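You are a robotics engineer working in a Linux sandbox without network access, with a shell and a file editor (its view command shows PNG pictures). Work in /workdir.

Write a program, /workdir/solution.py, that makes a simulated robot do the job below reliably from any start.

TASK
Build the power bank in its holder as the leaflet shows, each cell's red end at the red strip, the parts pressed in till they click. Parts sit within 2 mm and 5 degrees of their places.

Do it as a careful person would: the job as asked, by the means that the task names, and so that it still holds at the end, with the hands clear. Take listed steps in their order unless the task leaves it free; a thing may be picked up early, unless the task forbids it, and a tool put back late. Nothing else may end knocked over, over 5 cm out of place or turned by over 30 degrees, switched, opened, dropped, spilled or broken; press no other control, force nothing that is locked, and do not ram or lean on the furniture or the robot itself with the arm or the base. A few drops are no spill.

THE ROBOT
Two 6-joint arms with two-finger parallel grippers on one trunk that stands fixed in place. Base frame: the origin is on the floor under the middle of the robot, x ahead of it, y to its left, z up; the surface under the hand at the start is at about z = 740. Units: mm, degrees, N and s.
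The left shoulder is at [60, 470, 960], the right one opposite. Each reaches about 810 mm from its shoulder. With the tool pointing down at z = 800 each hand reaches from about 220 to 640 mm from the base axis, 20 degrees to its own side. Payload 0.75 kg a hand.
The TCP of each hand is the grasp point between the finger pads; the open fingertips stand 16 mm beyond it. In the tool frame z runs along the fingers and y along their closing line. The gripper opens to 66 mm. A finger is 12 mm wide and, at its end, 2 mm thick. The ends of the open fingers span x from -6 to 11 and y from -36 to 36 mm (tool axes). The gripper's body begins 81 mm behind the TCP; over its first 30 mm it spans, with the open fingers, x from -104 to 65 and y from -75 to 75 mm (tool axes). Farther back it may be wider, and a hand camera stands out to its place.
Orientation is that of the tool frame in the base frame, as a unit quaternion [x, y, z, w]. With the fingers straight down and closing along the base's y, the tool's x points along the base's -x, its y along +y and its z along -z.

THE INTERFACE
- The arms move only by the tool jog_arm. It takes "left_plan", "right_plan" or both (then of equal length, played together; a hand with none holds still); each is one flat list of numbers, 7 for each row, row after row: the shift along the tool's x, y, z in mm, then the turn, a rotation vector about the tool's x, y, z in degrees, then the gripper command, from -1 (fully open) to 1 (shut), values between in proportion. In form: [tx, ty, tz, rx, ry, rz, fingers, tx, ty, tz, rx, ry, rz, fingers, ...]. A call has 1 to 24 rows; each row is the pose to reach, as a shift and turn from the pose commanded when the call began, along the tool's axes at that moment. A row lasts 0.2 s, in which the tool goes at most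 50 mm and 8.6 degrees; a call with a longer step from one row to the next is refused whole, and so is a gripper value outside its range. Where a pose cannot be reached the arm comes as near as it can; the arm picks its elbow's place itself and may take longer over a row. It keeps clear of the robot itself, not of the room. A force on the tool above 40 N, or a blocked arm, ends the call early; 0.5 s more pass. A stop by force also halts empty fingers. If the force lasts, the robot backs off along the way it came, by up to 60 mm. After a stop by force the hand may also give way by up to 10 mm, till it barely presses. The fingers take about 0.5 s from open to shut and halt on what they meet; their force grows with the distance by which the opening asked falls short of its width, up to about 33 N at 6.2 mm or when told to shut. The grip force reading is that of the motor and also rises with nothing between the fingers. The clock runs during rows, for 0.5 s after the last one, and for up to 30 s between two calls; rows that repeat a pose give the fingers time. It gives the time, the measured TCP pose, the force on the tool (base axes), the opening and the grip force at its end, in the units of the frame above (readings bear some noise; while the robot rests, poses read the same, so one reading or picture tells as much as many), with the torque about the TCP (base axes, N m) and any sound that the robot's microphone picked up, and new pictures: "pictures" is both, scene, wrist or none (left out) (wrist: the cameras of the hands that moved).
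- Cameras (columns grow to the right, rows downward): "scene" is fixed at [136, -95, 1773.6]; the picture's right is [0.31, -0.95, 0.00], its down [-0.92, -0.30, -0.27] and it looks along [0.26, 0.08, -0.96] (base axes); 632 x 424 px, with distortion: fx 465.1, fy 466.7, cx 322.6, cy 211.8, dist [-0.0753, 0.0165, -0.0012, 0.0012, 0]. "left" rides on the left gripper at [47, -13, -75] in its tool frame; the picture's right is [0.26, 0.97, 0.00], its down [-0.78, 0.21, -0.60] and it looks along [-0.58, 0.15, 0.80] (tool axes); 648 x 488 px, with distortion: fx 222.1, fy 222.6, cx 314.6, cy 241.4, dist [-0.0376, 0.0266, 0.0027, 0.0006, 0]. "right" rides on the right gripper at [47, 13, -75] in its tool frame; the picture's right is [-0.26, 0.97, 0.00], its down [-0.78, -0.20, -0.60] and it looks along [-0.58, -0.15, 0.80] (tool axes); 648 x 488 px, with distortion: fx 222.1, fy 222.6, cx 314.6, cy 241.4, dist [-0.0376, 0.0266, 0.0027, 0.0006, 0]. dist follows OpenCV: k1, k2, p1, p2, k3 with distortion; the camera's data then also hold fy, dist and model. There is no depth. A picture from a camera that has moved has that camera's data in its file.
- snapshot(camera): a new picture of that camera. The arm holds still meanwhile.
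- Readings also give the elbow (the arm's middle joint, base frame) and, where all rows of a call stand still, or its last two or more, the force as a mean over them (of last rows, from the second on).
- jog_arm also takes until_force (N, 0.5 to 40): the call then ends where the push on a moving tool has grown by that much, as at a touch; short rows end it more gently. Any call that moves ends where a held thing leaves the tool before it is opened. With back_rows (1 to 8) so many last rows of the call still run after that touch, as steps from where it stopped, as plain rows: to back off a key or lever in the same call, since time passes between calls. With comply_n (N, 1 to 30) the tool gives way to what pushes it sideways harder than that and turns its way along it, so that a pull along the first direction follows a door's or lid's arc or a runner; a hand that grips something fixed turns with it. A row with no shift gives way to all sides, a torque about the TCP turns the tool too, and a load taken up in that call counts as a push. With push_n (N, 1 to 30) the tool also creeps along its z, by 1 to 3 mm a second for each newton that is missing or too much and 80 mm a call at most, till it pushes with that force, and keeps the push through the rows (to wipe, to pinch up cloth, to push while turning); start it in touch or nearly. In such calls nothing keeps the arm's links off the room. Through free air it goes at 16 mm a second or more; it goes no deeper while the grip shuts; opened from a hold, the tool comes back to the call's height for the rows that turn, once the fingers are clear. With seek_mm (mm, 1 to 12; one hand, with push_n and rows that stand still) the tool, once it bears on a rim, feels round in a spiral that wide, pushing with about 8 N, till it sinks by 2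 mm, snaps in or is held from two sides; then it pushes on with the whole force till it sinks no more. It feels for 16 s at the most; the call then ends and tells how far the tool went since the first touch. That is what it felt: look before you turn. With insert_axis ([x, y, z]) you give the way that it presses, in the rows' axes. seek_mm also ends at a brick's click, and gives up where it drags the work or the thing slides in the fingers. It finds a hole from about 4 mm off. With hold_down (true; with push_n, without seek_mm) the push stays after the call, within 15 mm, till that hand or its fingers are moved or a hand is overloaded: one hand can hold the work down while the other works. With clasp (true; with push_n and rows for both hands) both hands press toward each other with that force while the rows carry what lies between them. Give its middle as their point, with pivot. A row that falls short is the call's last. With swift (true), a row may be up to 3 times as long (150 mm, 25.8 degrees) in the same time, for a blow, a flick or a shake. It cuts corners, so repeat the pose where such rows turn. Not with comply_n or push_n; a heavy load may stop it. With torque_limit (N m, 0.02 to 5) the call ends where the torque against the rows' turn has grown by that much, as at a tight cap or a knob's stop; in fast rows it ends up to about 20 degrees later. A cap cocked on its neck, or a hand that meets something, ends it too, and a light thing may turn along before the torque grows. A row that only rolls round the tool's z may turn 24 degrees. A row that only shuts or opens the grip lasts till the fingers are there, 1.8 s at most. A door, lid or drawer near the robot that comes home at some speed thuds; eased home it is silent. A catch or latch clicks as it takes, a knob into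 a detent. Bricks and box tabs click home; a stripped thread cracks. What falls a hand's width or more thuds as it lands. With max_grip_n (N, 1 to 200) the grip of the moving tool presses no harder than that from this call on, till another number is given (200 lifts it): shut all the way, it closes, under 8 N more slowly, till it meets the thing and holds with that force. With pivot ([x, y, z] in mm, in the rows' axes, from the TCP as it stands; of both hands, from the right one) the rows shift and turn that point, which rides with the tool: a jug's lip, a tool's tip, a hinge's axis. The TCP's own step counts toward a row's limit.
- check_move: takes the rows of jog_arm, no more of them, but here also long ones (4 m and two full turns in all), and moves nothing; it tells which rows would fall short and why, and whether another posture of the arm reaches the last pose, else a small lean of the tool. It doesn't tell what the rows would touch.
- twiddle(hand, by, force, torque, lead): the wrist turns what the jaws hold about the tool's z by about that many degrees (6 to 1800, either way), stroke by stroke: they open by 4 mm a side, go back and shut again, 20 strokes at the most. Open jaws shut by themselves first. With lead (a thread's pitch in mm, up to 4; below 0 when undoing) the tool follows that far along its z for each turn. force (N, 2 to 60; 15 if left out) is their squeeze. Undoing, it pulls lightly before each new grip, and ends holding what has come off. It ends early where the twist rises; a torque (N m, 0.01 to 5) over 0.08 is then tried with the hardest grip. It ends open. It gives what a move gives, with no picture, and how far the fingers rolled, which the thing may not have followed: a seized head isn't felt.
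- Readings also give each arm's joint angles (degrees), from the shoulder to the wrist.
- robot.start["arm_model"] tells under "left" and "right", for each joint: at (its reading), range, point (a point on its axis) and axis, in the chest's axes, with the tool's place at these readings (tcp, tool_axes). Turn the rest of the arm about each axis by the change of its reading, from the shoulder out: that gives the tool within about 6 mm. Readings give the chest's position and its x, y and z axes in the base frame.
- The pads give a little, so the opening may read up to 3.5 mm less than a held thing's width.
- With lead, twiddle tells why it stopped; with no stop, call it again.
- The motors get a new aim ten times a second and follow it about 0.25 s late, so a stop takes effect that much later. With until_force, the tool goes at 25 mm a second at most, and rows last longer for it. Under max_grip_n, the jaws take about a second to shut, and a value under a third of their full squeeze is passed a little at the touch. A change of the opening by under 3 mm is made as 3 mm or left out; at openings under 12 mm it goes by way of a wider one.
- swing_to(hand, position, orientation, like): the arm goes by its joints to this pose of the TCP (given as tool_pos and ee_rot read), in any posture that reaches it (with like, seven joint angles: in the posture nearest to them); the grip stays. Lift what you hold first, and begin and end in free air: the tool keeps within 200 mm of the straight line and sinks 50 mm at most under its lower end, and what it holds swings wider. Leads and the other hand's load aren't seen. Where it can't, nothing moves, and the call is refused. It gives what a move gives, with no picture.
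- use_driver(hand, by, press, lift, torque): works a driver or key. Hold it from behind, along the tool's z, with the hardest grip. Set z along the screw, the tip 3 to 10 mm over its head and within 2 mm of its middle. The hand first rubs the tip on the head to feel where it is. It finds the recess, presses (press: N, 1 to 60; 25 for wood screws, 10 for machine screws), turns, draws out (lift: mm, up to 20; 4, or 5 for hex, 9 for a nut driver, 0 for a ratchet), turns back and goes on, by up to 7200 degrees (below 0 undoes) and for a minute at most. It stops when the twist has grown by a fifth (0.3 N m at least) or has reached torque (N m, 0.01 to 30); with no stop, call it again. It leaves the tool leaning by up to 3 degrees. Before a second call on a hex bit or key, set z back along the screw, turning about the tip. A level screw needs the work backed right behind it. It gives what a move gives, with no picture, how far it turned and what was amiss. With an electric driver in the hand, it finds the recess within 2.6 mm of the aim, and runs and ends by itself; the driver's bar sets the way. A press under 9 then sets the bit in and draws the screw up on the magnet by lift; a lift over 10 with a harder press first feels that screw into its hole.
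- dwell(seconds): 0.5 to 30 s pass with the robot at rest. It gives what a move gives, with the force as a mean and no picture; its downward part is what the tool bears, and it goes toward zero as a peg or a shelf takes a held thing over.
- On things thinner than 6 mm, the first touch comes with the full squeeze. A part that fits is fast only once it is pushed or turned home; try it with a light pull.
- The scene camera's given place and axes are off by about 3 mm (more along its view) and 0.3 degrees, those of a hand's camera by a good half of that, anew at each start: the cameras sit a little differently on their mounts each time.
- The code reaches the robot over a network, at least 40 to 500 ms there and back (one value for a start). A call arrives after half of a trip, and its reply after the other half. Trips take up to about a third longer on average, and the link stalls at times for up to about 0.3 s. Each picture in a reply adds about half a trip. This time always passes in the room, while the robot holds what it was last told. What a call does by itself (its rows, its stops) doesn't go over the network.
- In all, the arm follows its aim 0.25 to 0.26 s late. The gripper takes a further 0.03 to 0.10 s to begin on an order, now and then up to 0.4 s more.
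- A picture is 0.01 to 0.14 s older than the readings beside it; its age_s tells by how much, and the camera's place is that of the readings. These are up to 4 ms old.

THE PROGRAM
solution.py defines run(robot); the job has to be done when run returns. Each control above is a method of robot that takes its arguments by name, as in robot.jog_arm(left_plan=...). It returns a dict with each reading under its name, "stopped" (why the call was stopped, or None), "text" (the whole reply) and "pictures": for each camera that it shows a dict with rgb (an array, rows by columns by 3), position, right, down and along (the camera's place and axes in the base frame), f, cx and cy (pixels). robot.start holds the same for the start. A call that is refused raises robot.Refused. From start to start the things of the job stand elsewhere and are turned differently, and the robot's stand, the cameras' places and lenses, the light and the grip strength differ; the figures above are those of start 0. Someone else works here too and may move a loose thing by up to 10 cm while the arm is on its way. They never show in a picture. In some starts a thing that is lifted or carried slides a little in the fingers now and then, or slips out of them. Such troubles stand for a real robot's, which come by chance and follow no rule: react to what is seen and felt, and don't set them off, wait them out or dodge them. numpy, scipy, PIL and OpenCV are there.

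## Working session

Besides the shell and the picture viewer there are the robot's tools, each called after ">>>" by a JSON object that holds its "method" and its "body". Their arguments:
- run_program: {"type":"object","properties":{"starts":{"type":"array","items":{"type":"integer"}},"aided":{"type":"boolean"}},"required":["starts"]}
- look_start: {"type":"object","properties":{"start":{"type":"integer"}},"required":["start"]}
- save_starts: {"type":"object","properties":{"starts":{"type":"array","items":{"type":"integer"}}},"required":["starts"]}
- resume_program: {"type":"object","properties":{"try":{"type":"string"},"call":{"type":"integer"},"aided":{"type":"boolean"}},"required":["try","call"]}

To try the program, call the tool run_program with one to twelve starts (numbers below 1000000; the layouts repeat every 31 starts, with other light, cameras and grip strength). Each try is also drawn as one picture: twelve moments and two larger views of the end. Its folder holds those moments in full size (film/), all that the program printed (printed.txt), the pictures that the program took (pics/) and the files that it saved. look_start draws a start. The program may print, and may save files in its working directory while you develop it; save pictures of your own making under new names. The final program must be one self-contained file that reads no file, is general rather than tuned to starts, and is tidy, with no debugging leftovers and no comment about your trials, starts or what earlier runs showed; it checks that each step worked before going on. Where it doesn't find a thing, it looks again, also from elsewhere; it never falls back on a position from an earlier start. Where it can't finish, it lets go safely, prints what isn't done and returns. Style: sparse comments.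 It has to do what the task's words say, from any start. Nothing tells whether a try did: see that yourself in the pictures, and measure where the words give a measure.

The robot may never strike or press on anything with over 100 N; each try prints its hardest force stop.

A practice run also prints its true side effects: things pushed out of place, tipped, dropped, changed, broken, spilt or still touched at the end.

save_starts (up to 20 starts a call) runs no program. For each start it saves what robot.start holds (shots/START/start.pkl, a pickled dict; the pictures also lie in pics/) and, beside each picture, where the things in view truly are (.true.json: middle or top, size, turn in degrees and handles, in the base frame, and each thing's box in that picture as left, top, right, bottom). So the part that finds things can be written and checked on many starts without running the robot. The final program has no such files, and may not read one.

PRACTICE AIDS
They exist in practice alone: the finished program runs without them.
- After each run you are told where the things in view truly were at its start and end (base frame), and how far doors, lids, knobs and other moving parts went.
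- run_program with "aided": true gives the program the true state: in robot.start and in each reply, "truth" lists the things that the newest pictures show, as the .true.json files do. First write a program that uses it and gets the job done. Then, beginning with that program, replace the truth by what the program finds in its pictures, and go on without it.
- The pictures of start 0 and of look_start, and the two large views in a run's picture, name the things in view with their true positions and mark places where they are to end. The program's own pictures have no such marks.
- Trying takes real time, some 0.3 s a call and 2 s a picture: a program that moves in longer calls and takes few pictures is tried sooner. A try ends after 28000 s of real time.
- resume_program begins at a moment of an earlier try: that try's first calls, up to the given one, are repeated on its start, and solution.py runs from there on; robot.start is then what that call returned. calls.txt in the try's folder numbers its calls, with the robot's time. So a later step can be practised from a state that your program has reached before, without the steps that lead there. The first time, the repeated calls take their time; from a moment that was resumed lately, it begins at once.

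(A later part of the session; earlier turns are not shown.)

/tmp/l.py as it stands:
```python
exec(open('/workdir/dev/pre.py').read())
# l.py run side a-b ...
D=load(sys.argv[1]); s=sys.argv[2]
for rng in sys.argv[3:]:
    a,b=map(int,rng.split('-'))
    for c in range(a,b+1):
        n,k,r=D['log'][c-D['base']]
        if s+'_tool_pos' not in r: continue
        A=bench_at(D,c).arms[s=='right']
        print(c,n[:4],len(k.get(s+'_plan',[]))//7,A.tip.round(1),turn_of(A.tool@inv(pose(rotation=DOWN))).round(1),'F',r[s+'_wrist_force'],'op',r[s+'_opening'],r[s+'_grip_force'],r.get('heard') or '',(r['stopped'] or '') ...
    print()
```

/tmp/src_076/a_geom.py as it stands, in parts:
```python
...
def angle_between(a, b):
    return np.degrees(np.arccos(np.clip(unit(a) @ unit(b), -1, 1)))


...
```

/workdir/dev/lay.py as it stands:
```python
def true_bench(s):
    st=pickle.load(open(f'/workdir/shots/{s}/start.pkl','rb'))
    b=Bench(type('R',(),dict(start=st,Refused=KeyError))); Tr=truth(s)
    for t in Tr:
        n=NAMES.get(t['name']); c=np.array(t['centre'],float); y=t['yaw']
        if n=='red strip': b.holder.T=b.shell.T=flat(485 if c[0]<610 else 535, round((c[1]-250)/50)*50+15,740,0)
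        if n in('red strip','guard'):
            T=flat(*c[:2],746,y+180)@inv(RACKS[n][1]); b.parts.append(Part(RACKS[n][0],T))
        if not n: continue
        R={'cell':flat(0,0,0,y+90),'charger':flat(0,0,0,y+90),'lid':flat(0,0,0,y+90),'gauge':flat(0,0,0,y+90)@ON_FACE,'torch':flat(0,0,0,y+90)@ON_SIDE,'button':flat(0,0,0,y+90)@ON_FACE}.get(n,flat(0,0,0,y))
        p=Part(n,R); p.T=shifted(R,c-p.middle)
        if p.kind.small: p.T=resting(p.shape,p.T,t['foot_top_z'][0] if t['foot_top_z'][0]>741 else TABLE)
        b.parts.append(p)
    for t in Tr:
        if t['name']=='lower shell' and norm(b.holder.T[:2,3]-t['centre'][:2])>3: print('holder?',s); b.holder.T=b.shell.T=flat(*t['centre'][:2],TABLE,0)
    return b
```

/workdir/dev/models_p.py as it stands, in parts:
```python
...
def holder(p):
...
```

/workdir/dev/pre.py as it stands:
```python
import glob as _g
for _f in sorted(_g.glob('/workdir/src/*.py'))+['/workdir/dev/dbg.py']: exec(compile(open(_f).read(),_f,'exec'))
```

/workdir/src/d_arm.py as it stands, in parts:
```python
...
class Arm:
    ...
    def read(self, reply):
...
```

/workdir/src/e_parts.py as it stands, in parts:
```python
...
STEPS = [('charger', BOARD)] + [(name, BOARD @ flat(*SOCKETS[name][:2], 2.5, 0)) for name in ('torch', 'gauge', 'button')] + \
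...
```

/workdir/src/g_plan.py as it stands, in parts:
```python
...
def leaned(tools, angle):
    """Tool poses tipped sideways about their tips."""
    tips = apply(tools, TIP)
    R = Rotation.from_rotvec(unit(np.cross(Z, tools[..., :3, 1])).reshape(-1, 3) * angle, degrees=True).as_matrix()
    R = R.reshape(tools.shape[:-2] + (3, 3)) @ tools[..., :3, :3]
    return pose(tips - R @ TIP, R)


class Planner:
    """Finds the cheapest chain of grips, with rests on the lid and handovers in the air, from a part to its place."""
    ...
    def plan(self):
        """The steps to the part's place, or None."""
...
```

```bash
cd /workdir && ./mk r1 "loud=0,fails=14" && cat > /tmp/lay4.py <<'EOF'
exec(open('/workdir/dev/pre.py').read()); exec(open('/workdir/dev/lay.py').read())
for s in map(int,sys.argv[1:]) if sys.argv[1:] else range(31):
    b=true_bench(s); out=[]
    for name,place in STEPS[:4]:
        p=next(p for p in b.parts if p.name==name)
        st=Planner(b,p,b.shell.T@place).plan()
        out.append(name[0]+':'+(' '.join('%s%s%.0f'%(x.what[0],x.arm.side[0].upper(),angle_between(leaned(x.T@x.grip,x.lean)[:3,2],-Z)) for x in st) if st else 'NONE'))
        p.T=b.shell.T@place; p.seated=True
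    print(s,b.holder.T[:2,3].round(),' | '.join(out),flush=True)
EOF
time python /tmp/lay4.py
```

```text
0 [485. -85.] c:pR8 sR8 | t:pR36 rR36 pR54 sR36 | g:pR12 rR12 pR42 rR48 pR0 sR0 | b:pR42 rR48 pR12 sR12
1 [535. -35.] c:pR16 sR16 | t:pR0 rR0 pR54 sR36 | g:pR0 rR0 pR42 rR48 pR12 sR12 | b:pR42 rR48 pR12 sR12
2 [535.  15.] c:pR32 sR32 | t:pR48 sR42 | g:pR42 rR48 pR24 sR24 | b:pR42 rR48 pR24 sR24
3 [535. -35.] c:pR16 sR16 | t:pR42 rR48 pR24 sR24 | g:NONE | b:pR25 rR0 pR54 sR36
4 [485.  65.] c:pR24 sR24 | t:pR48 sR42 | g:pL12 rL12 pL54 sL36 | b:pR36 rR54 pL24 sL24
5 [485.  65.] c:pR24 sR24 | t:pR36 rR54 pR36 sR36 | g:pR42 rR48 pL24 sL24 | b:pL0 rL0 pL48 sL42
6 [535. -35.] c:pR16 sR16 | t:pR42 rR48 pR24 sR24 | g:pL12 rL12 pR36 rR54 pR12 sR12 | b:pR42 rR48 pR12 sR12
7 [535. -35.] c:pR16 sR16 | t:pR0 rR0 pR54 sR36 | g:pR36 rR54 pR12 sR12 | b:pR0 rR0 pR54 sR36
8 [535. -35.] c:pR16 sR16 | t:pR36 rR36 pL42 rL48 pR24 sR24 | g:pR12 rR12 pR42 rR48 pR12 sR12 | b:pL0 rL0 pR54 sR36
9 [485. -35.] c:pR8 sR8 | t:pR36 rR54 pR12 sR12 | g:pR0 rR0 pR42 rR48 pR0 sR0 | b:pL0 rL0 pR54 sR36
10 [485.  15.] c:pR16 sR16 | t:pR36 rR54 pR24 sR24 | g:pR0 rR0 pL48 sL42 | b:pR42 rR48 pR12 sR12
11 [485.  15.] c:pR16 sR16 | t:pL0 rL0 pR54 sR36 | g:pR12 rR12 pL48 sL42 | b:pR42 rR48 pR12 sR12
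12 [485.  65.] c:pR24 sR24 | t:pR0 rR0 pR54 sR36 | g:pR12 rR12 pL48 sL42 | b:pR42 rR48 pR24 sR24
13 [535. -35.] c:pR24 sR24 | t:pR42 rR48 pR24 sR24 | g:pR42 rR48 pR12 sR12 | b:pR42 rR48 pR12 sR12
14 [485.  15.] c:pR16 sR16 | t:pR42 rR48 pR24 sR24 | g:NONE | b:pR36 rR54 pR12 sR12
15 [535. -35.] c:pR16 sR16 | t:pR12 rR12 pR54 sR36 | g:pR42 rR48 pR12 sR12 | b:pR15 rR0 pR54 sR36
16 [535. -35.] c:pR16 sR16 | t:pR36 rR36 pR54 sR36 | g:pR0 rR0 pR42 rR48 pR12 sR12 | b:pR42 rR48 pR12 sR12
17 [485.  15.] c:pR16 sR16 | t:pR13 rR12 pR54 sR36 | g:pR12 rR12 pL48 sL42 | b:pR42 rR48 pR12 sR12
18 [ 535. -135.] c:pR9 sR8 | t:pR36 rR36 pR54 sR36 | g:pR36 rR36 pR36 rR54 pR0 sR0 | b:pR42 rR48 pR12 sR12
19 [535. -35.] c:pR16 sR16 | t:pR12 rR12 pR54 sR36 | g:NONE | b:pR42 rR48 pR12 sR12
20 [485.  15.] c:pR16 sR16 | t:pR0 rR0 pR54 sR36 | g:pL36 rL54 pR12 sR12 | b:pR37 rR54 pR12 sR12
21 [535. -35.] c:pR16 sR16 | t:pR36 rR36 pR54 sR36 | g:pR36 rR54 pR12 sR12 | b:NONE
22 [535.  15.] c:pR32 sR32 | t:pR12 rR12 pR54 sR36 | g:pR42 rR48 pR24 sR24 | b:pL42 rL48 pR24 sR24
23 [485. -35.] c:pR8 sR8 | t:pR42 rR48 pR12 sR12 | g:pR42 rR48 pR0 sR0 | b:pR36 rR54 pR12 sR12
24 [535.  65.] c:pR40 sR40 | t:pR12 rR12 pR42 sR48 | g:pR12 rR12 pL48 sL42 | b:pR42 rR48 pL24 sL24
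25 [535. 115.] c:pR8 rR8 pL32 sL32 | t:pR42 rR48 pL36 sL36 | g:pL36 rL36 pL48 sL42 | b:pR48 sR42
26 [485.  15.] c:pR16 sR16 | t:pR0 rR0 pR54 sR36 | g:pR42 rR48 pR12 sR12 | b:pL19 rL12 pL54 sL36
27 [535. -35.] c:pR16 sR16 | t:pR37 rR54 pR24 sR24 | g:pR0 rR0 pR42 rR48 pR12 sR12 | b:NONE
28 [485. -35.] c:pR8 sR8 | t:pR12 rR12 pR54 sR36 | g:pR0 rR0 pR42 rR48 pR0 sR0 | b:pR0 rR0 pR54 sR36
29 [535. -35.] c:pR16 sR16 | t:pR12 rR12 pR54 sR36 | g:pR42 rR48 pR12 sR12 | b:pR42 rR48 pR12 sR12Traceback (most recent call last):
  File "/tmp/lay4.py", line 5, in <module>
    p=next(p for p in b.parts if p.name==name)
StopIteration

real	1m36.070s
user	1m34.056s
sys	0m1.131s
```

>>> {"method": "run_program", "body": {"starts": [156,161,162,163,169,176], "aided": true}}

```text
start 156: the program ran to its end; ended at 1486 s after 647 calls; force stops 0; side effects: none; picture: runs/080_start156/film.png
truly, at the start (base frame, mm): red contact strip middle [629.0, 192.0, 754.0], turned -88.0 degrees; white contact strip middle [584.0, 190.0, 754.0], turned -89.0 degrees; protection board middle [549.0, -252.0, 754.0], turned -93.0 degrees; round cell middle [322.0, 288.0, 749.0], turned 17.0 degrees; round cell middle [406.0, 186.0, 755.0], turned 92.0 degrees; round cell middle [326.0, 115.0, 749.0], turned -14.0 degrees; round cell middle [570.0, 248.0, 755.0], turned 165.0 degrees; round cell middle [504.0, 189.0, 755.0], turned -88.0 degrees; round cell middle [530.0, 132.0, 757.0], turned 66.0 degrees; charger board middle [518.0, -333.0, 759.0], turned -97.0 degrees; charge gauge middle [393.0, -233.0, 751.0], turned -158.0 degrees; power button middle [671.0, -176.0, 744.0], turned -121.0 degrees; torch module middle [338.0, -197.0, 745.0], turned 87.0 degrees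; upper shell middle [415.0, -78.0, 767.0], turned -81.0 degrees; parts board middle [476.0, -283.0, 747.0], turned -93.0 degrees; lower shell middle [535.0, -35.0, 762.0], turned -90.0 degrees
truly, at the end (base frame, mm): upper shell middle [535.0, -35.0, 773.0], turned -90.0 degrees; thumb nut middle [450.0, 445.0, 758.0], turned -90.0 degrees; thumb nut middle [450.0, 495.0, 758.0], turned -90.0 degrees; thumb nut middle [450.0, 395.0, 758.0], turned -90.0 degrees; rubber cushion middle [498.0, 445.0, 755.0], turned -90.0 degrees; rubber cushion middle [498.0, 495.0, 755.0], turned -90.0 degrees; thumb nut middle [450.0, 345.0, 758.0], turned -90.0 degrees; rubber cushion middle [498.0, 395.0, 755.0], turned -90.0 degrees; stop peg middle [542.0, 445.0, 760.0], turned -90.0 degrees; stop peg middle [542.0, 495.0, 760.0], turned -90.0 degrees; stop peg middle [542.0, 395.0, 760.0], turned -90.0 degrees; rubber cushion middle [498.0, 345.0, 755.0], turned -90.0 degrees; parts board middle [540.0, 420.0, 748.0], turned -90.0 degrees; stop peg middle [542.0, 345.0, 760.0], turned -90.0 degrees; cross bar middle [585.0, 420.0, 759.0], turned 0.0 degrees; parts board middle [475.0, -283.0, 747.0], turned -93.0 degrees
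86 LOOKED OVER 1 0
The power bank is built.
steps ch72 to132 ga185 bu226 gu267 re306 wh349 ce400 ce453 ce502 ce533 ce567 ce606 li643 | clicks 11 calls 647 cpu 95

start 161: the program ran to its end; ended at 1653 s after 692 calls; force stops 0; side effects: none; picture: runs/080_start161/film.png
truly, at the start (base frame, mm): red contact strip middle [648.0, 206.0, 754.0], turned -86.0 degrees; white contact strip middle [602.0, 203.0, 754.0], turned -86.0 degrees; protection board middle [611.0, -220.0, 754.0], turned -84.0 degrees; round cell middle [413.0, 305.0, 749.0], turned 101.0 degrees; round cell middle [335.0, 213.0, 749.0], turned 5.0 degrees; round cell middle [413.0, 151.0, 757.0], turned -136.0 degrees; round cell middle [520.0, 253.0, 755.0], turned -86.0 degrees; round cell middle [523.0, 199.0, 755.0], turned -86.0 degrees; round cell middle [559.0, 113.0, 755.0], turned -176.0 degrees; charger board middle [592.0, -305.0, 759.0], turned -88.0 degrees; charge gauge middle [458.0, 20.0, 745.0], turned 123.0 degrees; power button middle [599.0, -340.0, 750.0], turned 76.0 degrees; torch module middle [457.0, -202.0, 751.0], turned 28.0 degrees; upper shell middle [353.0, -16.0, 767.0], turned -87.0 degrees; thumb nut middle [450.0, 345.0, 758.0], turned -90.0 degrees; parts board middle [530.0, 199.0, 746.0], turned -86.0 degrees
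truly, at the end (base frame, mm): upper shell middle [535.0, -35.0, 773.0], turned -90.0 degrees; thumb nut middle [450.0, 445.0, 758.0], turned -90.0 degrees; thumb nut middle [450.0, 495.0, 758.0], turned -90.0 degrees; thumb nut middle [450.0, 395.0, 758.0], turned -90.0 degrees; rubber cushion middle [498.0, 445.0, 755.0], turned -90.0 degrees; rubber cushion middle [498.0, 495.0, 755.0], turned -90.0 degrees; thumb nut middle [450.0, 345.0, 758.0], turned -90.0 degrees; rubber cushion middle [498.0, 395.0, 755.0], turned -90.0 degrees; stop peg middle [542.0, 445.0, 760.0], turned -90.0 degrees; stop peg middle [542.0, 495.0, 760.0], turned -90.0 degrees; stop peg middle [542.0, 395.0, 760.0], turned -90.0 degrees; rubber cushion middle [498.0, 345.0, 755.0], turned -90.0 degrees; parts board middle [540.0, 420.0, 748.0], turned -90.0 degrees; stop peg middle [542.0, 345.0, 760.0], turned -90.0 degrees; cross bar middle [585.0, 420.0, 759.0], turned 0.0 degrees; clamp base middle [525.0, 645.0, 770.0], turned -90.0 degrees
251 SETBACK in seat the button does not go in
The power bank is built.
steps ch72 to108 ga175 bu296 gu332 re384 wh420 ce472 ce520 ce568 ce601 ce627 ce658 li688 | clicks 11 calls 692 cpu 103

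start 162: the program ran to its end; ended at 1888 s after 769 calls; force stops 1, the hardest at 40 N; side effects: none; picture: runs/080_start162/film.png
truly, at the start (base frame, mm): red contact strip middle [639.0, 203.0, 754.0], turned -91.0 degrees; white contact strip middle [593.0, 204.0, 754.0], turned -91.0 degrees; protection board middle [524.0, -246.0, 754.0], turned -108.0 degrees; round cell middle [322.0, 182.0, 749.0], turned -146.0 degrees; round cell middle [416.0, 207.0, 755.0], turned 89.0 degrees; round cell middle [416.0, 124.0, 755.0], turned 104.0 degrees; round cell middle [515.0, 259.0, 755.0], turned -91.0 degrees; round cell middle [514.0, 205.0, 755.0], turned -91.0 degrees; round cell middle [530.0, 100.0, 752.0], turned 130.0 degrees; charger board middle [473.0, -317.0, 759.0], turned -111.0 degrees; charge gauge middle [505.0, -202.0, 751.0], turned 168.0 degrees; power button middle [387.0, -320.0, 750.0], turned -144.0 degrees; torch module middle [332.0, 20.0, 745.0], turned -50.0 degrees; upper shell middle [420.0, -23.0, 767.0], turned -81.0 degrees; thumb nut middle [450.0, 345.0, 758.0], turned -90.0 degrees; parts board middle [521.0, 205.0, 746.0], turned -91.0 degrees
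truly, at the end (base frame, mm): upper shell middle [535.0, -35.0, 773.0], turned -90.0 degrees; thumb nut middle [450.0, 445.0, 758.0], turned -90.0 degrees; thumb nut middle [450.0, 495.0, 758.0], turned -90.0 degrees; thumb nut middle [450.0, 395.0, 758.0], turned -90.0 degrees; rubber cushion middle [498.0, 445.0, 755.0], turned -90.0 degrees; rubber cushion middle [498.0, 495.0, 755.0], turned -90.0 degrees; thumb nut middle [450.0, 345.0, 758.0], turned -90.0 degrees; rubber cushion middle [498.0, 395.0, 755.0], turned -90.0 degrees; stop peg middle [542.0, 445.0, 760.0], turned -90.0 degrees; stop peg middle [542.0, 495.0, 760.0], turned -90.0 degrees; stop peg middle [542.0, 395.0, 760.0], turned -90.0 degrees; rubber cushion middle [498.0, 345.0, 755.0], turned -90.0 degrees; parts board middle [540.0, 420.0, 748.0], turned -90.0 degrees; stop peg middle [542.0, 345.0, 760.0], turned -90.0 degrees; cross bar middle [585.0, 420.0, 759.0], turned 0.0 degrees; clamp base middle [525.0, 645.0, 770.0], turned -90.0 degrees
90 LOOKED OVER 1 0
97 SETBACK in pick a pose is out of reach
168 SETBACK in pick the gauge is not where it was
282 SETBACK in seat the button does not go in
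The power bank is built.
steps ch71 to150 ga209 bu337 gu377 re435 wh476 ce526 ce582 ce627 ce661 ce693 ce724 li766 | clicks 11 calls 769 cpu 109

start 163: the program ran to its end; ended at 1997 s after 767 calls; force stops 1, the hardest at 40 N; side effects: none; picture: runs/080_start163/film.png
truly, at the start (base frame, mm): red contact strip middle [628.0, 200.0, 754.0], turned -90.0 degrees; white contact strip middle [582.0, 200.0, 754.0], turned -90.0 degrees; protection board middle [595.0, -254.0, 754.0], turned -95.0 degrees; round cell middle [334.0, 251.0, 752.0], turned -127.0 degrees; round cell middle [405.0, 200.0, 755.0], turned 90.0 degrees; round cell middle [334.0, 157.0, 749.0], turned -27.0 degrees; round cell middle [503.0, 254.0, 755.0], turned -90.0 degrees; round cell middle [503.0, 200.0, 755.0], turned -90.0 degrees; round cell middle [515.0, 112.0, 755.0], turned 27.0 degrees; charger board middle [561.0, -335.0, 759.0], turned -99.0 degrees; charge gauge middle [362.0, -150.0, 745.0], turned -149.0 degrees; power button middle [426.0, 23.0, 744.0], turned -166.0 degrees; torch module middle [640.0, -108.0, 745.0], turned 40.0 degrees; upper shell middle [348.0, -18.0, 767.0], turned -98.0 degrees; parts board middle [348.0, -18.0, 756.0], turned -96.0 degrees; lower shell middle [535.0, -35.0, 762.0], turned -90.0 degrees
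truly, at the end (base frame, mm): upper shell middle [535.0, -35.0, 773.0], turned -90.0 degrees; thumb nut middle [450.0, 345.0, 758.0], turned -90.0 degrees; parts board middle [540.0, 420.0, 748.0], turned -90.0 degrees; stop peg middle [542.0, 345.0, 760.0], turned -90.0 degrees; cross bar middle [585.0, 420.0, 759.0], turned 0.0 degrees; parts board middle [520.0, -283.0, 747.0], turned -95.0 degrees; cross bar middle [629.0, 420.0, 759.0], turned 0.0 degrees; parts board middle [509.0, 200.0, 746.0], turned -90.0 degrees
326 SETBACK in check_grip the red strip is not in the fingers as it should be
339 SETBACK in check_grip the red strip is not in the fingers as it should be
The power bank is built.
steps ch74 to126 ga203 bu244 gu302 re383 wh427 ce477 ce530 ce582 ce613 ce648 ce679 li763 | clicks 11 calls 767 cpu 111

start 169: the program ran to its end; ended at 1655 s after 702 calls; force stops 0; side effects: none; picture: runs/080_start169/film.png
truly, at the start (base frame, mm): red contact strip middle [601.0, 233.0, 754.0], turned -94.0 degrees; white contact strip middle [555.0, 236.0, 754.0], turned -94.0 degrees; protection board middle [579.0, -174.0, 754.0], turned -86.0 degrees; round cell middle [382.0, 303.0, 755.0], turned -94.0 degrees; round cell middle [297.0, 304.0, 749.0], turned -172.0 degrees; round cell middle [282.0, 165.0, 749.0], turned 49.0 degrees; round cell middle [492.0, 287.0, 757.0], turned -121.0 degrees; round cell middle [476.0, 242.0, 755.0], turned -94.0 degrees; round cell middle [450.0, 189.0, 757.0], turned 31.0 degrees; charger board middle [557.0, -259.0, 759.0], turned -90.0 degrees; charge gauge middle [614.0, -45.0, 745.0], turned -160.0 degrees; power button middle [465.0, -321.0, 744.0], turned -140.0 degrees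; torch module middle [605.0, -336.0, 745.0], turned 50.0 degrees; upper shell middle [334.0, -84.0, 767.0], turned -92.0 degrees; parts board middle [509.0, -214.0, 747.0], turned -86.0 degrees; parts board middle [483.0, 241.0, 746.0], turned -94.0 degrees
truly, at the end (base frame, mm): upper shell middle [485.0, 15.0, 773.0], turned -90.0 degrees; thumb nut middle [400.0, 445.0, 758.0], turned -90.0 degrees; thumb nut middle [400.0, 495.0, 758.0], turned -90.0 degrees; thumb nut middle [400.0, 395.0, 758.0], turned -90.0 degrees; thumb nut middle [400.0, 545.0, 758.0], turned -90.0 degrees; rubber cushion middle [448.0, 445.0, 755.0], turned -90.0 degrees; rubber cushion middle [448.0, 495.0, 755.0], turned -90.0 degrees; stop peg middle [492.0, 445.0, 760.0], turned -90.0 degrees; stop peg middle [492.0, 495.0, 760.0], turned -90.0 degrees; rubber cushion middle [448.0, 395.0, 755.0], turned -90.0 degrees; rubber cushion middle [448.0, 545.0, 755.0], turned -90.0 degrees; stop peg middle [492.0, 395.0, 760.0], turned -90.0 degrees; stop peg middle [492.0, 545.0, 760.0], turned -90.0 degrees; parts board middle [490.0, 470.0, 748.0], turned -90.0 degrees; cross bar middle [535.0, 470.0, 759.0], turned 0.0 degrees; cross bar middle [579.0, 470.0, 759.0], turned 0.0 degrees
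156 SET DOWN
156 FETCH True
274 SETBACK in seat the button does not go in
The power bank is built.
steps ch76 to123 ga205 bu314 gu364 re421 wh461 ce496 ce528 ce563 ce597 ce631 ce664 li698 | clicks 11 calls 702 cpu 105

start 176: the program ran to its end; ended at 881 s after 323 calls; force stops 1, the hardest at 40 N; side effects: none; picture: runs/080_start176/film.png
truly, at the start (base frame, mm): red contact strip middle [650.0, 201.0, 754.0], turned -91.0 degrees; white contact strip middle [604.0, 202.0, 754.0], turned -91.0 degrees; protection board middle [505.0, -217.0, 754.0], turned -81.0 degrees; round cell middle [401.0, 288.0, 755.0], turned 105.0 degrees; round cell middle [341.0, 202.0, 749.0], turned 173.0 degrees; round cell middle [319.0, 17.0, 749.0], turned 175.0 degrees; round cell middle [526.0, 258.0, 755.0], turned -91.0 degrees; round cell middle [535.0, 142.0, 757.0], turned 71.0 degrees; round cell middle [464.0, 67.0, 749.0], turned -6.0 degrees; charger board middle [492.0, -303.0, 759.0], turned -85.0 degrees; charge gauge middle [600.0, -268.0, 745.0], turned 138.0 degrees; torch module middle [660.0, -144.0, 745.0], turned 8.0 degrees; upper shell middle [391.0, -42.0, 767.0], turned -86.0 degrees; lower shell middle [535.0, -35.0, 762.0], turned -90.0 degrees; parts board middle [440.0, -263.0, 747.0], turned -81.0 degrees; thumb nut middle [450.0, 345.0, 758.0], turned -90.0 degrees
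truly, at the end (base frame, mm): red contact strip middle [650.0, 201.0, 754.0], turned -91.0 degrees; white contact strip middle [604.0, 202.0, 754.0], turned -91.0 degrees; protection board middle [505.0, -217.0, 754.0], turned -81.0 degrees; round cell middle [401.0, 288.0, 755.0], turned 105.0 degrees; round cell middle [341.0, 202.0, 749.0], turned 173.0 degrees; round cell middle [319.0, 17.0, 749.0], turned 175.0 degrees; round cell middle [526.0, 258.0, 755.0], turned -91.0 degrees; round cell middle [535.0, 142.0, 757.0], turned 71.0 degrees; round cell middle [464.0, 67.0, 749.0], turned -6.0 degrees; charger board middle [535.0, -106.0, 762.0], turned -89.0 degrees; charge gauge middle [535.0, -99.0, 768.0], turned 91.0 degrees; power button middle [626.0, 33.0, 744.0], turned -101.0 degrees; upper shell middle [391.0, -42.0, 767.0], turned -86.0 degrees; thumb nut middle [450.0, 495.0, 758.0], turned -90.0 degrees; thumb nut middle [450.0, 445.0, 758.0], turned -90.0 degrees; thumb nut middle [450.0, 395.0, 758.0], turned -90.0 degrees
200 WEDGED 3 12.7
218 SETBACK in fetch stopped in row 1 (left hand): the force on the tool passed its limit at 40 N (the readings are from after the 
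228 SETBACK in pick the button is not where it was
235 SETBACK in pick the button is not where it was
242 SETBACK in pick the button is not where it was
249 SETBACK in pick the button is not where it was
256 SETBACK in pick the button is not where it was
263 SETBACK in pick the button is not where it was
270 SETBACK in pick the button is not where it was
277 SETBACK in pick the button is not where it was
284 SETBACK in pick the button is not where it was
291 SETBACK in pick the button is not where it was
298 SETBACK in pick the button is not where it was
305 SETBACK in pick the button is not where it was
312 SETBACK in pick the button is not where it was
319 SETBACK in pick the button is not where it was
Stopped, since too many setbacks.
Not put in: button, guard, red strip, white strip, cell, cell, cell, cell, cell, cell, lid.
steps ch78 to122 ga203 | clicks 3 calls 323 cpu 96
```

```bash
cd /workdir && awk '$1>=195 && $1<=245' runs/080_start176/trace.txt | cut -c1-190 | grep -v "STOCK\|picked\|bearing"; cat src/hh_awkward.py
```

```text
197  load True 5 [-0.6 -0.2 -1.2] [2.3, 2.0, 30.9] 
200 WEDGED 3 12.7
203 DONE gauge
205  look [ 0.36 -0.1  -0.93] 155
205 EXAMINE button True [625.   38.4 744.5] z[ 0.99  0.13 -0.  ] h97 true [625  34 744] t90 y-172 740-749
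205 PLAN button None
206  look [ 0.37 -0.12 -0.92] 155
206 EXAMINE button True [625.   38.2 744.5] z[ 0.99  0.13 -0.  ] h98 true [625  34 744] t90 y-172 740-749
206 PLAN button None
208  refit [ 1.7 -0.3 -1.9] [-0. -0.  1.] sc 1.20 sh 0.86 [626.8  37.9 742.7] z[ 0.99  0.14 -0.  ] h98 true [625  34 744] t90 y-172 740-749
209  refit [0.5 0.2 0.1] [ 0. -0.  0.] sc 1.27 sh 0.88 [627.2  38.1 742.7] z[0.99 0.15 0.  ] h98 true [625  34 744] t90 y-172 740-749
218 SETBACK in fetch stopped in row 1 (left hand): the force on the tool passed its limit at 40 N (the readings are from after the 
224  look [ 0.56  0.18 -0.81] 189
225  look [ 0.07 -0.37 -0.93] 187
226  look [ 0.21 -0.08 -0.97] 155
226 EXAMINE button True [627.   37.2 744.5] z[ 0.99 -0.17  0.  ] h80 true [626  33 744] t90 y-101 739-750
226 PLAN button pick:l/39@0L-5 rest:l/36@0 pick:r/54@0 seat:r/36@0
228  refit [ 1.1 -0.5 -2. ] [-0.  0. -1.] sc 1.16 sh 0.81 [628.1  36.7 742.5] z[-0.98  0.18  0.  ] h-101 true [626  33 744] t90 y-101 739-750
228 SETBACK in pick the button is not where it was
233  look [ 0.23 -0.08 -0.97] 152
233 EXAMINE button True [626.8  37.4 744.5] z[-0.98  0.19  0.  ] h-101 true [626  33 744] t90 y-101 739-750
233 PLAN button pick:l/39@0L-5 rest:l/36@0 pick:r/54@0 seat:r/36@0
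235  refit [ 1.5 -0.8 -1.7] [-0.  0.  0.] sc 1.20 sh 0.84 [628.3  36.6 742.8] z[ 0.98 -0.18 -0.  ] h80 true [626  33 744] t90 y-101 739-750
235 SETBACK in pick the button is not where it was
240  look [ 0.2  -0.1  -0.97] 155
240 EXAMINE button True [627.1  37.2 744.5] z[ 0.98 -0.18  0.  ] h80 true [626  33 744] t90 y-101 739-750
240 PLAN button pick:l/39@0L-5 rest:l/36@0 pick:r/54@0 seat:r/36@0
242  refit [ 1.1 -0.5 -1.8] [-0.  0. -1.] sc 1.21 sh 0.85 [628.1  36.7 742.7] z[ 0.98 -0.19 -0.  ] h79 true [626  33 744] t90 y-101 739-750
242 SETBACK in pick the button is not where it was


# ---------------------------------------------------------------- parts that lie where no proper grip gets at them

def set_down(bench, arm):
    """Puts the held part on a free spot of the table, as it is held."""
    around, grid = bench.obstacles(), np.mgrid[-180:60:20, -280:281:20, 0:1].reshape(3, -1).T + bench.holder.T[:3, 3]
    ways = [shifted(turned(arm.tool, Z * yaw, arm.tip), -arm.tip) for yaw in (0, -30, 30, -60, 60, -90, 90)]
    spots = np.vstack([shifted(T, grid + Z * (0.5 - lowest(bench.loaded(arm, T)))) for T in ways])
    strains = bench.strain(arm, spots)
    for room, limit in ((25, 1), (14, 3), (7, 8), (2, 30)):
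        for T in (spots[k] for k in np.argsort(strains) if strains[k] < limit):
            if clearance(bench.loaded(arm, T)[::-1], around, room) >= room:
                bench.travel(arm, hover(arm, T, 25))
                glide(arm, T, step=3, free=False)
                let_go(arm, 10)
                return rise(arm, 40)
    raise Setback('no spot is free')


def pinches(bench, part, step):
    """All grips on a lying part that an arm can take, the best first."""
    points, options = apply(part.T, part.shape.points), []
    for arm, up in itertools.product(bench.arms, np.arange(0, min(part.middle[2] - part.foot - 0.5, 5), 1.5)):
        for T, cost in zip(*stances(bench, arm, part.middle + Z * up, step)):
            width, (x, y, z) = np.ptp(points @ T[:3, 1]), np.abs(T[:3, 1] @ part.T[:3, :3])
            if max(x, y, z, np.hypot(x, y) * (part.kind.axis is not None)) > 0.93:  # pinched askew, it would shoot away
                options.append((cost + width / 2 + up, Step('pick', arm, inv(part.T) @ T, width, part.T)))
    return [step for _, step in sorted(options, key=lambda option: option[0])]


def fetch(bench, part):
    """Pinches a part in whatever way works and puts it down where there is room; false if there is no way."""
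    around = bench.obstacles(part)
    for grid, room in ((3, 3), (3, 0.2), (1, 0.2), (1, -1.5)):
        for step in pinches(bench, part, grid):
            if all(clearance([body], around, 3) >= room for body in hand(part.T @ step.grip, step.width + part.kind.room)[::-1]):
                bench.tried.append((step.arm, part.T @ step.grip))
                bench.park(bench.other(step.arm))
                grasp(bench, part, step)
                step.arm.width = max(step.arm.opening + 1, 6)
                check_grip(step.arm)
                lift(bench, step.arm)
                set_down(bench, step.arm)
                return True
    return False


def shoves(part):
    """Where the tips may be set to slide a part, which way, and how hard they bear down: behind it, or on top of a block."""
    if part.name != 'cell':
        ways, corners = [turn(Z * yaw) @ X for yaw in range(0, 360, 15)], apply(part.T, part.shape.points) - part.middle
        return [(part.middle + way * ((corners @ way).min() - 8), way, 0) for way in ways] + \
               [(part.middle + Z * (corners[:, 2].max() + 2), way, 5) for way in ways[::2]]
    frame = flat(*part.middle, heading(part.T[:3, 0]))
    ways = [((-40, y, -2), X) for y in (0, -3, 3, -6, 6)] + [((x, -17, -2), Y) for x in (0, -27, 27)]
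    return [(apply(frame, np.multiply(point, (side, side, 1))), frame[:3, :3] @ way * side, 0) for point, way in ways for side in SIDES]


def shove(bench, part):
    """Slides a part with shut fingers to where there is more room; false if there is no way."""
    around, options = [b for b in bench.obstacles(part) if norm(b.middle - part.middle) < b.shape.radius + 220], []
    skin = np.vstack([apply(b.T, b.shape.skin[::5]) for b in hand(np.eye(4), 0)])
    spine = part.middle + np.outer(np.linspace(-0.75, 0.75, 5), part.T[:3, 0] * part.shape.high[0])

    def room(shift):
        return clearance([Body(part.shape, shifted(part.T, shift))], around, 1)

    def trouble(shift):
        free = np.min([b.distances(spine + shift + 18 * Z, 30) for b in around], 0)
        return max(min(norm((part.middle + shift - arm.shoulder)[:2]) for arm in bench.arms) - 640, 0) / 4 - (free.max() + free.mean()) / 2
    for (tip, way, force), arm in itertools.product(shoves(part), bench.arms):
        T, cost = stances(bench, arm, tip)
        for shift in np.outer(range(0, 100, 15), way):
            points = skin @ T[:, :3, :3].swapaxes(1, 2) + T[:, None, :3, 3] + shift
            tight = 4 - np.min([b.distances(points, 4).min(1) for b in around], 0)
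            cost = np.maximum(cost, strain(arm.joints_for(shifted(T, shift))) + tight ** 3)
            T, cost = T[cost < 30], cost[cost < 30]
            if not len(T) or room(shift + Z) < min(room(Z), 0) - 1 or not bench.on_mat(part.middle + shift) and shift[0] < 0:
                break
            if trouble(shift) < trouble(0 * Z) - 1:
                own = trouble(shift) + norm(shift) / 30 + norm(np.cross(tip - part.middle, way)) / 4
                options += [(own + cost[k] / 3, arm, T[k], shift, force) for k in np.argsort(cost)[:8]]
    for _, arm, T, shift, force in sorted(options, key=lambda option: option[0]):
        if (force or clearance(hand(T, 0), [part]) > -2) and \
                all(clearance(hand(shifted(T, s), 0), around, 2) > 1.5 for s in [*np.linspace(shift, 0, 7), 20 * Z, shift + 20 * Z]):
            bench.tried.append((arm, T))
            bench.park(bench.other(arm))
            T = reach(bench, part, Step('shove', arm, inv(part.T) @ T, 0, part.T), 0)
            for arm.push, end in ((-force * Z, T), (unit(shift) * force / 2 - force * Z, shifted(T, shift))):
                glide(arm, end, step=3, free=False)
            arm.push, part.T = np.zeros(3), shifted(part.T, shift)
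            rise(arm, 40)
            return True
    return False
```

```bash
cd /workdir && sed -n 1,175p src/f_bench.py; python /tmp/l.py 080_start176 left 209-224
```

```text
# ---------------------------------------------------------------- the bench: what is where, and moving about

PARK = np.array([0, -10, 115, 0, 65, 0.0])
DOWN = np.diag([-1.0, 1, -1])
BEHIND = Shape([Solid([(x + 0.4 * z, y, z) for x in (215, 400) for y in (-600, 900) for z in (0, 300)], PALE, True)], 400)
BESIDE = Shape([box(-300, 215, 530, 900, 0, 90, PALE, True)], 400)


def attitudes(step):
    """A grid of the tool's swings, tilts and rolls."""
    swing, tilt, roll = np.mgrid[-60:61:5 * step, 0:55:step, 0:360:5 * step]
    return spin(2, swing) @ spin(1, -tilt) @ DOWN @ spin(2, roll)


def strain(q):
    """How awkward a posture is; endless where the joints do not allow it."""
    _, shoulder, elbow, forearm, wrist, roll = np.moveaxis(q, -1, 0)
    points, _, T = linkage(np.zeros(3), q)
    (x, y, _), (back_x, back_y, back_z) = np.moveaxis(points[..., 3, :], -1, 0), np.moveaxis(T[..., :3, :] @ (-104, 0, -96, 1), -1, 0)
    from_body = np.min([(np.hypot(x + SHOULDER[0], SHOULDER[1] - abs(y)) - 200) / 2.5, (x - 115) / 2,
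                        np.maximum(back_x - 135, back_z + 130), np.hypot(back_x, back_y) - 150], 0)
    excesses = ((58 - elbow) / 12, (42 - elbow) / 3, (28 - wrist) / 8, (shoulder - 62) / 4, (abs(roll) - 158) / 8, abs(forearm) / 70,
                (22 - from_body) / 4)
    return np.where(((q > LOWEST) & (q < HIGHEST)).all(-1) & (from_body > 0), (np.maximum(excesses, 0) ** 2).sum(0), np.inf)


def pointed(arm, tip, tilt, roll=0.0, swing=0.0):
    """The tool with its tips at a point, leaning away from the shoulder."""
    R = turn(Z * (heading(np.asarray(tip) - arm.shoulder) + swing)) @ turn(-Y * tilt) @ DOWN @ turn(Z * (roll + swing))
    return pose(tip - R @ TIP, R)


def lowest(bodies):
    return min(apply(b.T, b.shape.points)[:, 2].min() for b in bodies)


def has_room(part, things):
    """False where a find coincides with a known thing."""
    others = [b for b in things if b.shape not in TRAYS or part.shape in TRAYS]
    return clearance([part], others, 1) > -5 and all(b.distances(part.middle[None], 1)[0] > 0 for b in others)


class Bench:
    def __init__(self, robot):
        self.link = Link(robot)
        self.arms = [Arm(self.link, side) for side in ('left', 'right')]
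        self.holder, self.shell = (Body(SHAPES[name], flat(520, 0, TABLE, 0)) for name in ('holder', 'shell'))
        self.parts, self.stands, self.sightings, self.tried, self.witness = [], [], [], [], None

    def other(self, arm):
        return self.arms[arm is self.arms[0]]

    def named(self, name):
        return next((p for p in self.parts if p.name == name), None)

    def things(self, but=None):
        return [self.holder, self.shell] + [p for p in self.parts if p is not but and all(p is not arm.held for arm in self.arms)]

    def landmarks(self, part=None):
        """The things to steer by at the holder, first the one that takes a part."""
        marks = [self.shell, self.holder] + [p for p in self.parts if p.seated]
        return sorted(marks, key=lambda b: not (part and part.name in SOCKETS and b.shape is SHAPES['charger']))

    def obstacles(self, but=None):
        return self.things(but) + self.stands + [Body(BEHIND, self.holder.T), Body(BESIDE, self.holder.T)]

    def on_mat(self, points):
        """Which points lie well within the table's edges."""
        return (np.abs(points[..., :2] - self.holder.T[:2, 3]) < (185, 290)).all(-1)

    def strain(self, arm, T):
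        """How awkward poses of the tool are, the more so where they have been tried before."""
        tries = sum((a is arm) & (norm(T[:, :3, 3] - P[:3, 3]) < 25) & ((T[:, :3, :3] * P[:3, :3]).sum((1, 2)) > 2.88) for a, P in self.tried)
        return np.maximum(strain(arm.joints_for(T)), strain(arm.joints_for(shifted(T, Z * 15)))) + 2 * tries ** 2

    def loaded(self, arm, T):
        return hand(T, max(arm.opening, arm.grip)) + ([Body(arm.held.shape, T @ arm.hold)] if arm.held else [])

    def way(self, arm, q):
        """A joint path to q that arches over what is in between."""
        around = self.obstacles() + self.loaded(self.other(arm), self.other(arm).tool)

        def room(posture):
            bodies = self.loaded(arm, arm.tool_at(posture))
            return min(clearance(bodies, around, 20), lowest(bodies) - TABLE - 14)
        ends = room(arm.q) - 2, room(q) - 2
        far, angle = gap(arm.tool, arm.tool_at(q))
        u = np.linspace(0, 1, int(max(far / 30, angle / 6, np.abs(q - arm.q).max() / 6)) + 4)[1:]
        u = (u + u * u * (3 - 2 * u)) / 2
        need = np.minimum(18, np.minimum(ends[0] + 2 * far * u, ends[1] + 2 * far * (1 - u)))
        best = None
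        for lift, fold in ((0, 0), (3, 0), (6, 0), (10, 4), (15, 10), (22, 20), (32, 30)):
            path = arm.q + np.outer(u, q - arm.q) + np.outer(np.sin(np.pi * u).clip(0) ** 0.7, (0, -lift - fold / 2, fold, 0, 0, 0))
            worst = min(room(p) - n for p, n in zip(path, need))
            if best is None or worst > best[0]:
                best = worst, path
            if worst >= 0:
                break
        return best[1]

    def travel(self, arm, goal, pictures='none'):
        q = arm.joints_for(goal) if np.ndim(goal) == 2 else goal
        if not np.isfinite(strain(q)):
            raise Setback('a pose is out of reach')
        if norm(arm.tool_at(q)[:3, 3] - arm.tool[:3, 3]) > 90:
            arm.local = np.eye(4)
        try:
            move({arm: self.way(arm, q)}, pictures, wait=2)
        except Setback:
            self.tried += [(arm, arm.tool_at(q))] * 2
            raise

    def park(self, arm):
        self.witness = None
        q = np.r_[PARK[:5], np.clip(arm.q[5], -150, 150)]
        if np.abs(q - arm.q).max() > 5:
            self.travel(arm, q)

    def viewpoint(self, arm, target, distance, direction, busy=()):
        """The cost and the posture at which the camera sees a point clear of the fingers, looking about along a direction."""
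        R = np.tile(turn(Z * heading(target - arm.shoulder)) @ attitudes(3)[::2, ::3].reshape(-1, 3, 3), (3, 1, 1))
        rays, farther = R @ arm.mount[:3, :3] @ unit(np.array([0, -0.4, 1])), np.repeat([0, 20, 45], len(R) // 3)
        T = pose(target - rays * (distance + farther)[:, None] - R @ arm.mount[:3, 3], R)
        q, around = arm.joints_for(T), self.obstacles()
        cost = self.strain(arm, T) + (norm(rays - unit(direction)) / 0.25) ** 2 + np.abs(q - arm.q).max(1) / 100 + farther / 20
        outline = np.vstack([apply(b.T, b.shape.points) for b in hand(np.eye(4), arm.grip)])
        cost[(T[:, 2, :3] @ outline.T).min(1) + T[:, 2, 3] < TABLE + 22] = np.inf
        for k in np.argsort(cost)[:200]:
            bodies = hand(T[k], arm.grip)
            if np.isfinite(cost[k]) and clearance(bodies, around, 11) > 10 and clearance(bodies, busy, 26) > 25:
                return cost[k], q[k]
        return np.inf, None

    def view(self, arm):
        other = self.other(arm)
        if arm.side not in arm.reply.get('pictures', {}) or arm.reply['t'] < other.reply['t']:
            reply = self.link.call('snapshot', camera=arm.side)
            arm.reply = dict(arm.reply, t=max(arm.reply['t'], other.reply['t']), pictures=reply['pictures'])
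        hands = hand(arm.tool, arm.opening)[:2] + hand(other.tool, other.opening)
        view = View(arm.reply['pictures'][arm.side], arm.camera_at(arm.q), arm.gain, hands)
        arm.gain, view.arm, view.q = view.gain, arm, arm.q
        return view

    def look(self, target, distance, direction=-Z, arms=None):
        """A view of a point, taken by the arm that does it best."""
        arms = arms or [arm for arm in self.arms if not arm.held]
        options = [(*self.viewpoint(arm, np.array(target, float), distance, direction), arm) for arm in arms]
        _, q, arm = min(options, key=lambda option: option[0] + 2 * (option[2].q[1] < 0))
        if q is None:
            raise Setback('no posture gives a view')
        self.park(self.other(arm))
        self.travel(arm, q, 'wrist')
        return self.view(arm)

    def scene(self, fitted):
        """All things, with only the given ones fitted."""
        for arm in self.arms:
            if arm.held:
                arm.held.T = arm.tool @ arm.hold
        bodies = [self.holder, self.shell] + self.parts
        for body in bodies:
            body.fitted = body in fitted
        return bodies

    # ------------------------------------------------------------ calibration

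    def find_mount(self, arm):
        """Finds the camera's place on the hand from the outlines of the fingers."""
        views = []
        for arm.grip in (24, 45, OPEN):
            send({arm: [arm.aim] * 3}, 'wrist')
            views.append(View(arm.reply['pictures'][arm.side], arm.mount, fingers=hand(np.eye(4), arm.opening, True)[:2]))
        Fit([(view, []) for view in views], [freedom(views, arm.mount[:3, 3], 2, 0.2)], (12, 5, 3))
209 jog_ 9 [627.4  39.5 761. ] [-12.3 -37.   -6.4] F [-14.8, 13.6, 4.3] op 22.0 0.1  
210 jog_ 6 [629.3  38.1 749. ] [-12.2 -37.4  -6.2] F [-15.0, 14.6, 4.7] op 22.0 0.0  
211 jog_ 3 [626.5  37.7 744.4] [-12.3 -36.9  -6.8] F [17.6, -16.3, -8.1] op 22.0 0.0  
212 jog_ 4 [628.4  38.4 744.1] [-12.2 -37.5  -6.3] F [-15.0, 14.0, 4.9] op 22.0 0.1  
213 jog_ 4 [627.   38.2 745.1] [-12.1 -36.8  -6.4] F [1.6, -1.7, -3.6] op 22.0 0.1  
214 jog_ 4 [628.   38.2 744. ] [-12.1 -37.3  -6.5] F [1.9, -0.2, 5.6] op 22.0 0.1  
215 jog_ 4 [627.8  38.4 744. ] [-12.1 -37.3  -6.6] F [6.3, -5.1, -3.5] op 22.0 0.1  
216 jog_ 4 [628.8  38.5 744.1] [-12.2 -37.4  -6.2] F [-12.6, 11.2, 4.8] op 22.0 0.0  
217 jog_ 4 [629.4  37.9 743.9] [-12.5 -37.6  -6.4] F [10.4, -10.0, 3.1] op 22.2 0.5  
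218 jog_ 3 [629.2  38.7 743.1] [-12.4 -37.4  -6.3] F [-7.8, 6.6, 0.8] op 7.5 32.7  stopped in row 1 (left hand): the force 
219 jog_ 3 [626.9  33.3 744.8] [-13.  -37.6  -6.7] F [-0.7, 0.0, -0.8] op 26.9 0.0  
220 jog_ 8 [630.3  30.5 802.9] [-14.4 -39.2  -5.9] F [17.0, -15.0, -6.5] op 27.0 0.0  
221 swin 0 [630.2  30.5 801.3] [-14.5 -39.4  -5.8] F [4.0, -3.3, -1.4] op 27.0 0.2  
222 jog_ 23 [393.9 473.6 977.3] [ -2.2 -10.4  46.3] F [9.1, -0.7, 1.3] op 27.0 0.1  
223 swin 0 [393.9 473.6 977.3] [ -2.2 -10.4  46.3] F [8.7, -1.5, 0.9] op 27.0 0.0  
224 jog_ 22 [569.5  44.6 809.7] [-29.1 -25.8  79.3] F [-12.4, 12.2, 2.6] op 27.0 0.1  
```

```bash
cd /workdir && for s in 156 162; do awk '$1>=46 && $1<=100' runs/080_start$s/trace.txt | cut -c1-170 | grep -v "STOCK\|picked\|bearing"; echo; done; python /tmp/l.py 080_start156 right 54-72
```

```text
46  hold d [-0.1  0.   0. ] [0.2 0.7 0. ] sh 0.77 op 11.7 true [ 533 -105  786] t2 y-90 782-791
57  load False 1 [ 0.1  0.4 -1.6] [-5.9, -4.4, 7.3] 
58  touch [0.6 0.4 0.2] ends [0.6 0.2 0.2] [0.6 0.6 0.2] true [ 536 -106  763] t0 y-90 759-767
70  load True 2 [-0.   0.1 -0.5] [6.3, 3.8, 20.2] 
72  pressed home charger True
72 DONE charger
77  look [ 0.02  0.05 -1.  ] 127
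77  in place charger True 0.77 true [ 536 -106  763] t0 y-90 760-767
84  load True 2 [ 0.2 -0.1 -3.1] [3.4, 2.2, 15.6] 
86  pressed home charger True
86 LOOKED OVER 1 0
87  look [-0.11  0.03 -0.99] 128
88  look [-0.01  0.66 -0.75] 123
89  look [-0.29  0.2  -0.94] 126
92  look [ 0.02 -0.67 -0.74] 148
96  look [ 0.64  0.04 -0.77] 124
96 EXAMINE torch True [ 339.9 -193.5  745. ] z[ 1.   -0.03 -0.  ] h-114 true [ 338 -197  745] t90 y87 740-750
96 PLAN torch pick:r/0@-1 rest:r/0@-1 pick:r/54@-1 seat:r/36@-1
98  refit [ 0.5  1.4 -2.3] [ 0.  0. -1.] sc 1.03 sh 0.74 [ 340.4 -192.1  742.7] z[ 1.   -0.04 -0.  ] h114 true [ 338 -197  745] t90 y87 740-750
99  refit [-0.1 -0.5  0.6] [-0.  0. -0.] sc 1.27 sh 0.79 [ 340.3 -192.6  743.3] z[ 1.   -0.05 -0.  ] h-130 true [ 338 -197  745] t90 y87 740-750

53  load False 1 [ 0.1  0.8 -0.6] [0.6, -0.6, 7.3] 
54  touch [0.2 0.5 0.2] ends [0.2 0.6 0.3] [0.2 0.4 0.2] true [ 536 -106  764] t1 y-90 759-768
69  load True 4 [-1.4 -0.8 -4. ] [-8.7, -4.6, 27.6] 
71  pressed home charger True
71 DONE charger
76  look [ 0.04  0.06 -1.  ] 127
76  in place charger True 0.64 true [ 535 -106  763] t0 y-90 760-767
88  load True 3 [-1.  -0.8 -5.7] [9.4, 8.5, 19.1] 
90  pressed home charger True
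90 LOOKED OVER 1 0
91  look [ 0.05  0.02 -1.  ] 127
93  look [-0.41 -0.5  -0.76] 124
96  look [ 0.42  0.49 -0.76] 124
96 EXAMINE torch True [337.   19.3 745. ] z[-0.75 -0.66  0.  ] h179 true [332  20 745] t90 y-50 740-750
96 PLAN torch pick:l/36@-1 rest:l/54@-1 pick:r/24@-0 seat:r/24@-0
97 SETBACK in pick a pose is out of reach
100  look [ 0.05  0.09 -1.  ] 132

54 jog_ 3 [ 550.5 -106.3  769.4] [ 17.7  17.7 -88.1] F [2.0, 2.1, 2.3] op 11.7 33.3  
55 jog_ 6 [ 550.9 -105.4  766. ] [ 17.6  17.9 -88.2] F [-12.1, -8.3, 5.5] op 11.7 32.9  
56 jog_ 3 [ 550.8 -105.3  764.8] [ 17.6  17.9 -88.1] F [-5.9, -4.4, 7.3] op 11.7 33.0  
57 jog_ 2 [ 551.1 -105.1  764.4] [ 17.8  17.8 -88.1] F [8.2, 3.6, 6.4] op 11.7 33.4  
59 jog_ 2 [ 550.5 -105.2  764.5] [ 17.7  17.9 -88.1] F [4.0, 1.8, 3.6] op 11.7 32.9  
60 jog_ 3 [ 552.5 -104.7  764.7] [ 18.2  17.8 -88.2] F [2.9, 0.8, 0.4] op 16.8 0.0  
61 jog_ 8 [ 551.8 -104.3  781.8] [ 17.7  18.  -88.1] F [0.6, 0.7, -5.6] op 16.8 0.1  
62 swin 0 [ 553.  -104.1  782.1] [ 18.1  17.8 -88.2] F [5.2, 3.8, -0.9] op 16.8 0.1  
63 jog_ 7 [540.6 -97.8 770.4] [ 18.   17.8 -88.4] F [15.4, 9.5, -5.8] op 0.0 25.7  
64 jog_ 5 [538.3 -95.1 768.6] [ 18.   17.8 -88.1] F [-1.9, -1.8, 2.5] op 0.0 25.5  
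65 jog_ 3 [538.2 -95.3 767.6] [ 17.9  17.7 -88. ] F [-1.8, -0.6, 2.3] op 0.0 26.1  
66 jog_ 3 [539.  -95.3 767.8] [ 18.1  17.8 -88.3] F [12.4, 8.3, -4.9] op 0.0 25.4  
67 jog_ 6 [538.7 -95.7 763.1] [ 17.8  17.9 -88.3] F [-11.5, -7.0, 4.4] op 0.0 25.6  
68 jog_ 3 [538.9 -95.6 763. ] [ 18.   18.1 -88.2] F [-2.1, -1.2, 12.4] op 0.0 25.9  
69 jog_ 3 [538.8 -96.  762.7] [ 18.2  18.2 -88.3] F [6.3, 3.8, 20.2] op 0.0 25.7 snap 
70 jog_ 2 [538.7 -95.6 762.6] [ 18.   18.  -88.2] F [-11.4, -7.7, 5.4] op 0.0 25.8  
71 jog_ 8 [538.7 -95.6 780.6] [ 17.7  17.9 -87.9] F [0.4, 0.0, -5.9] op 0.0 26.3 pop 
72 jog_ 8 [538.6 -95.7 809.3] [ 17.6  17.9 -87.9] F [1.7, 0.6, -5.8] op 0.0 25.5  
```

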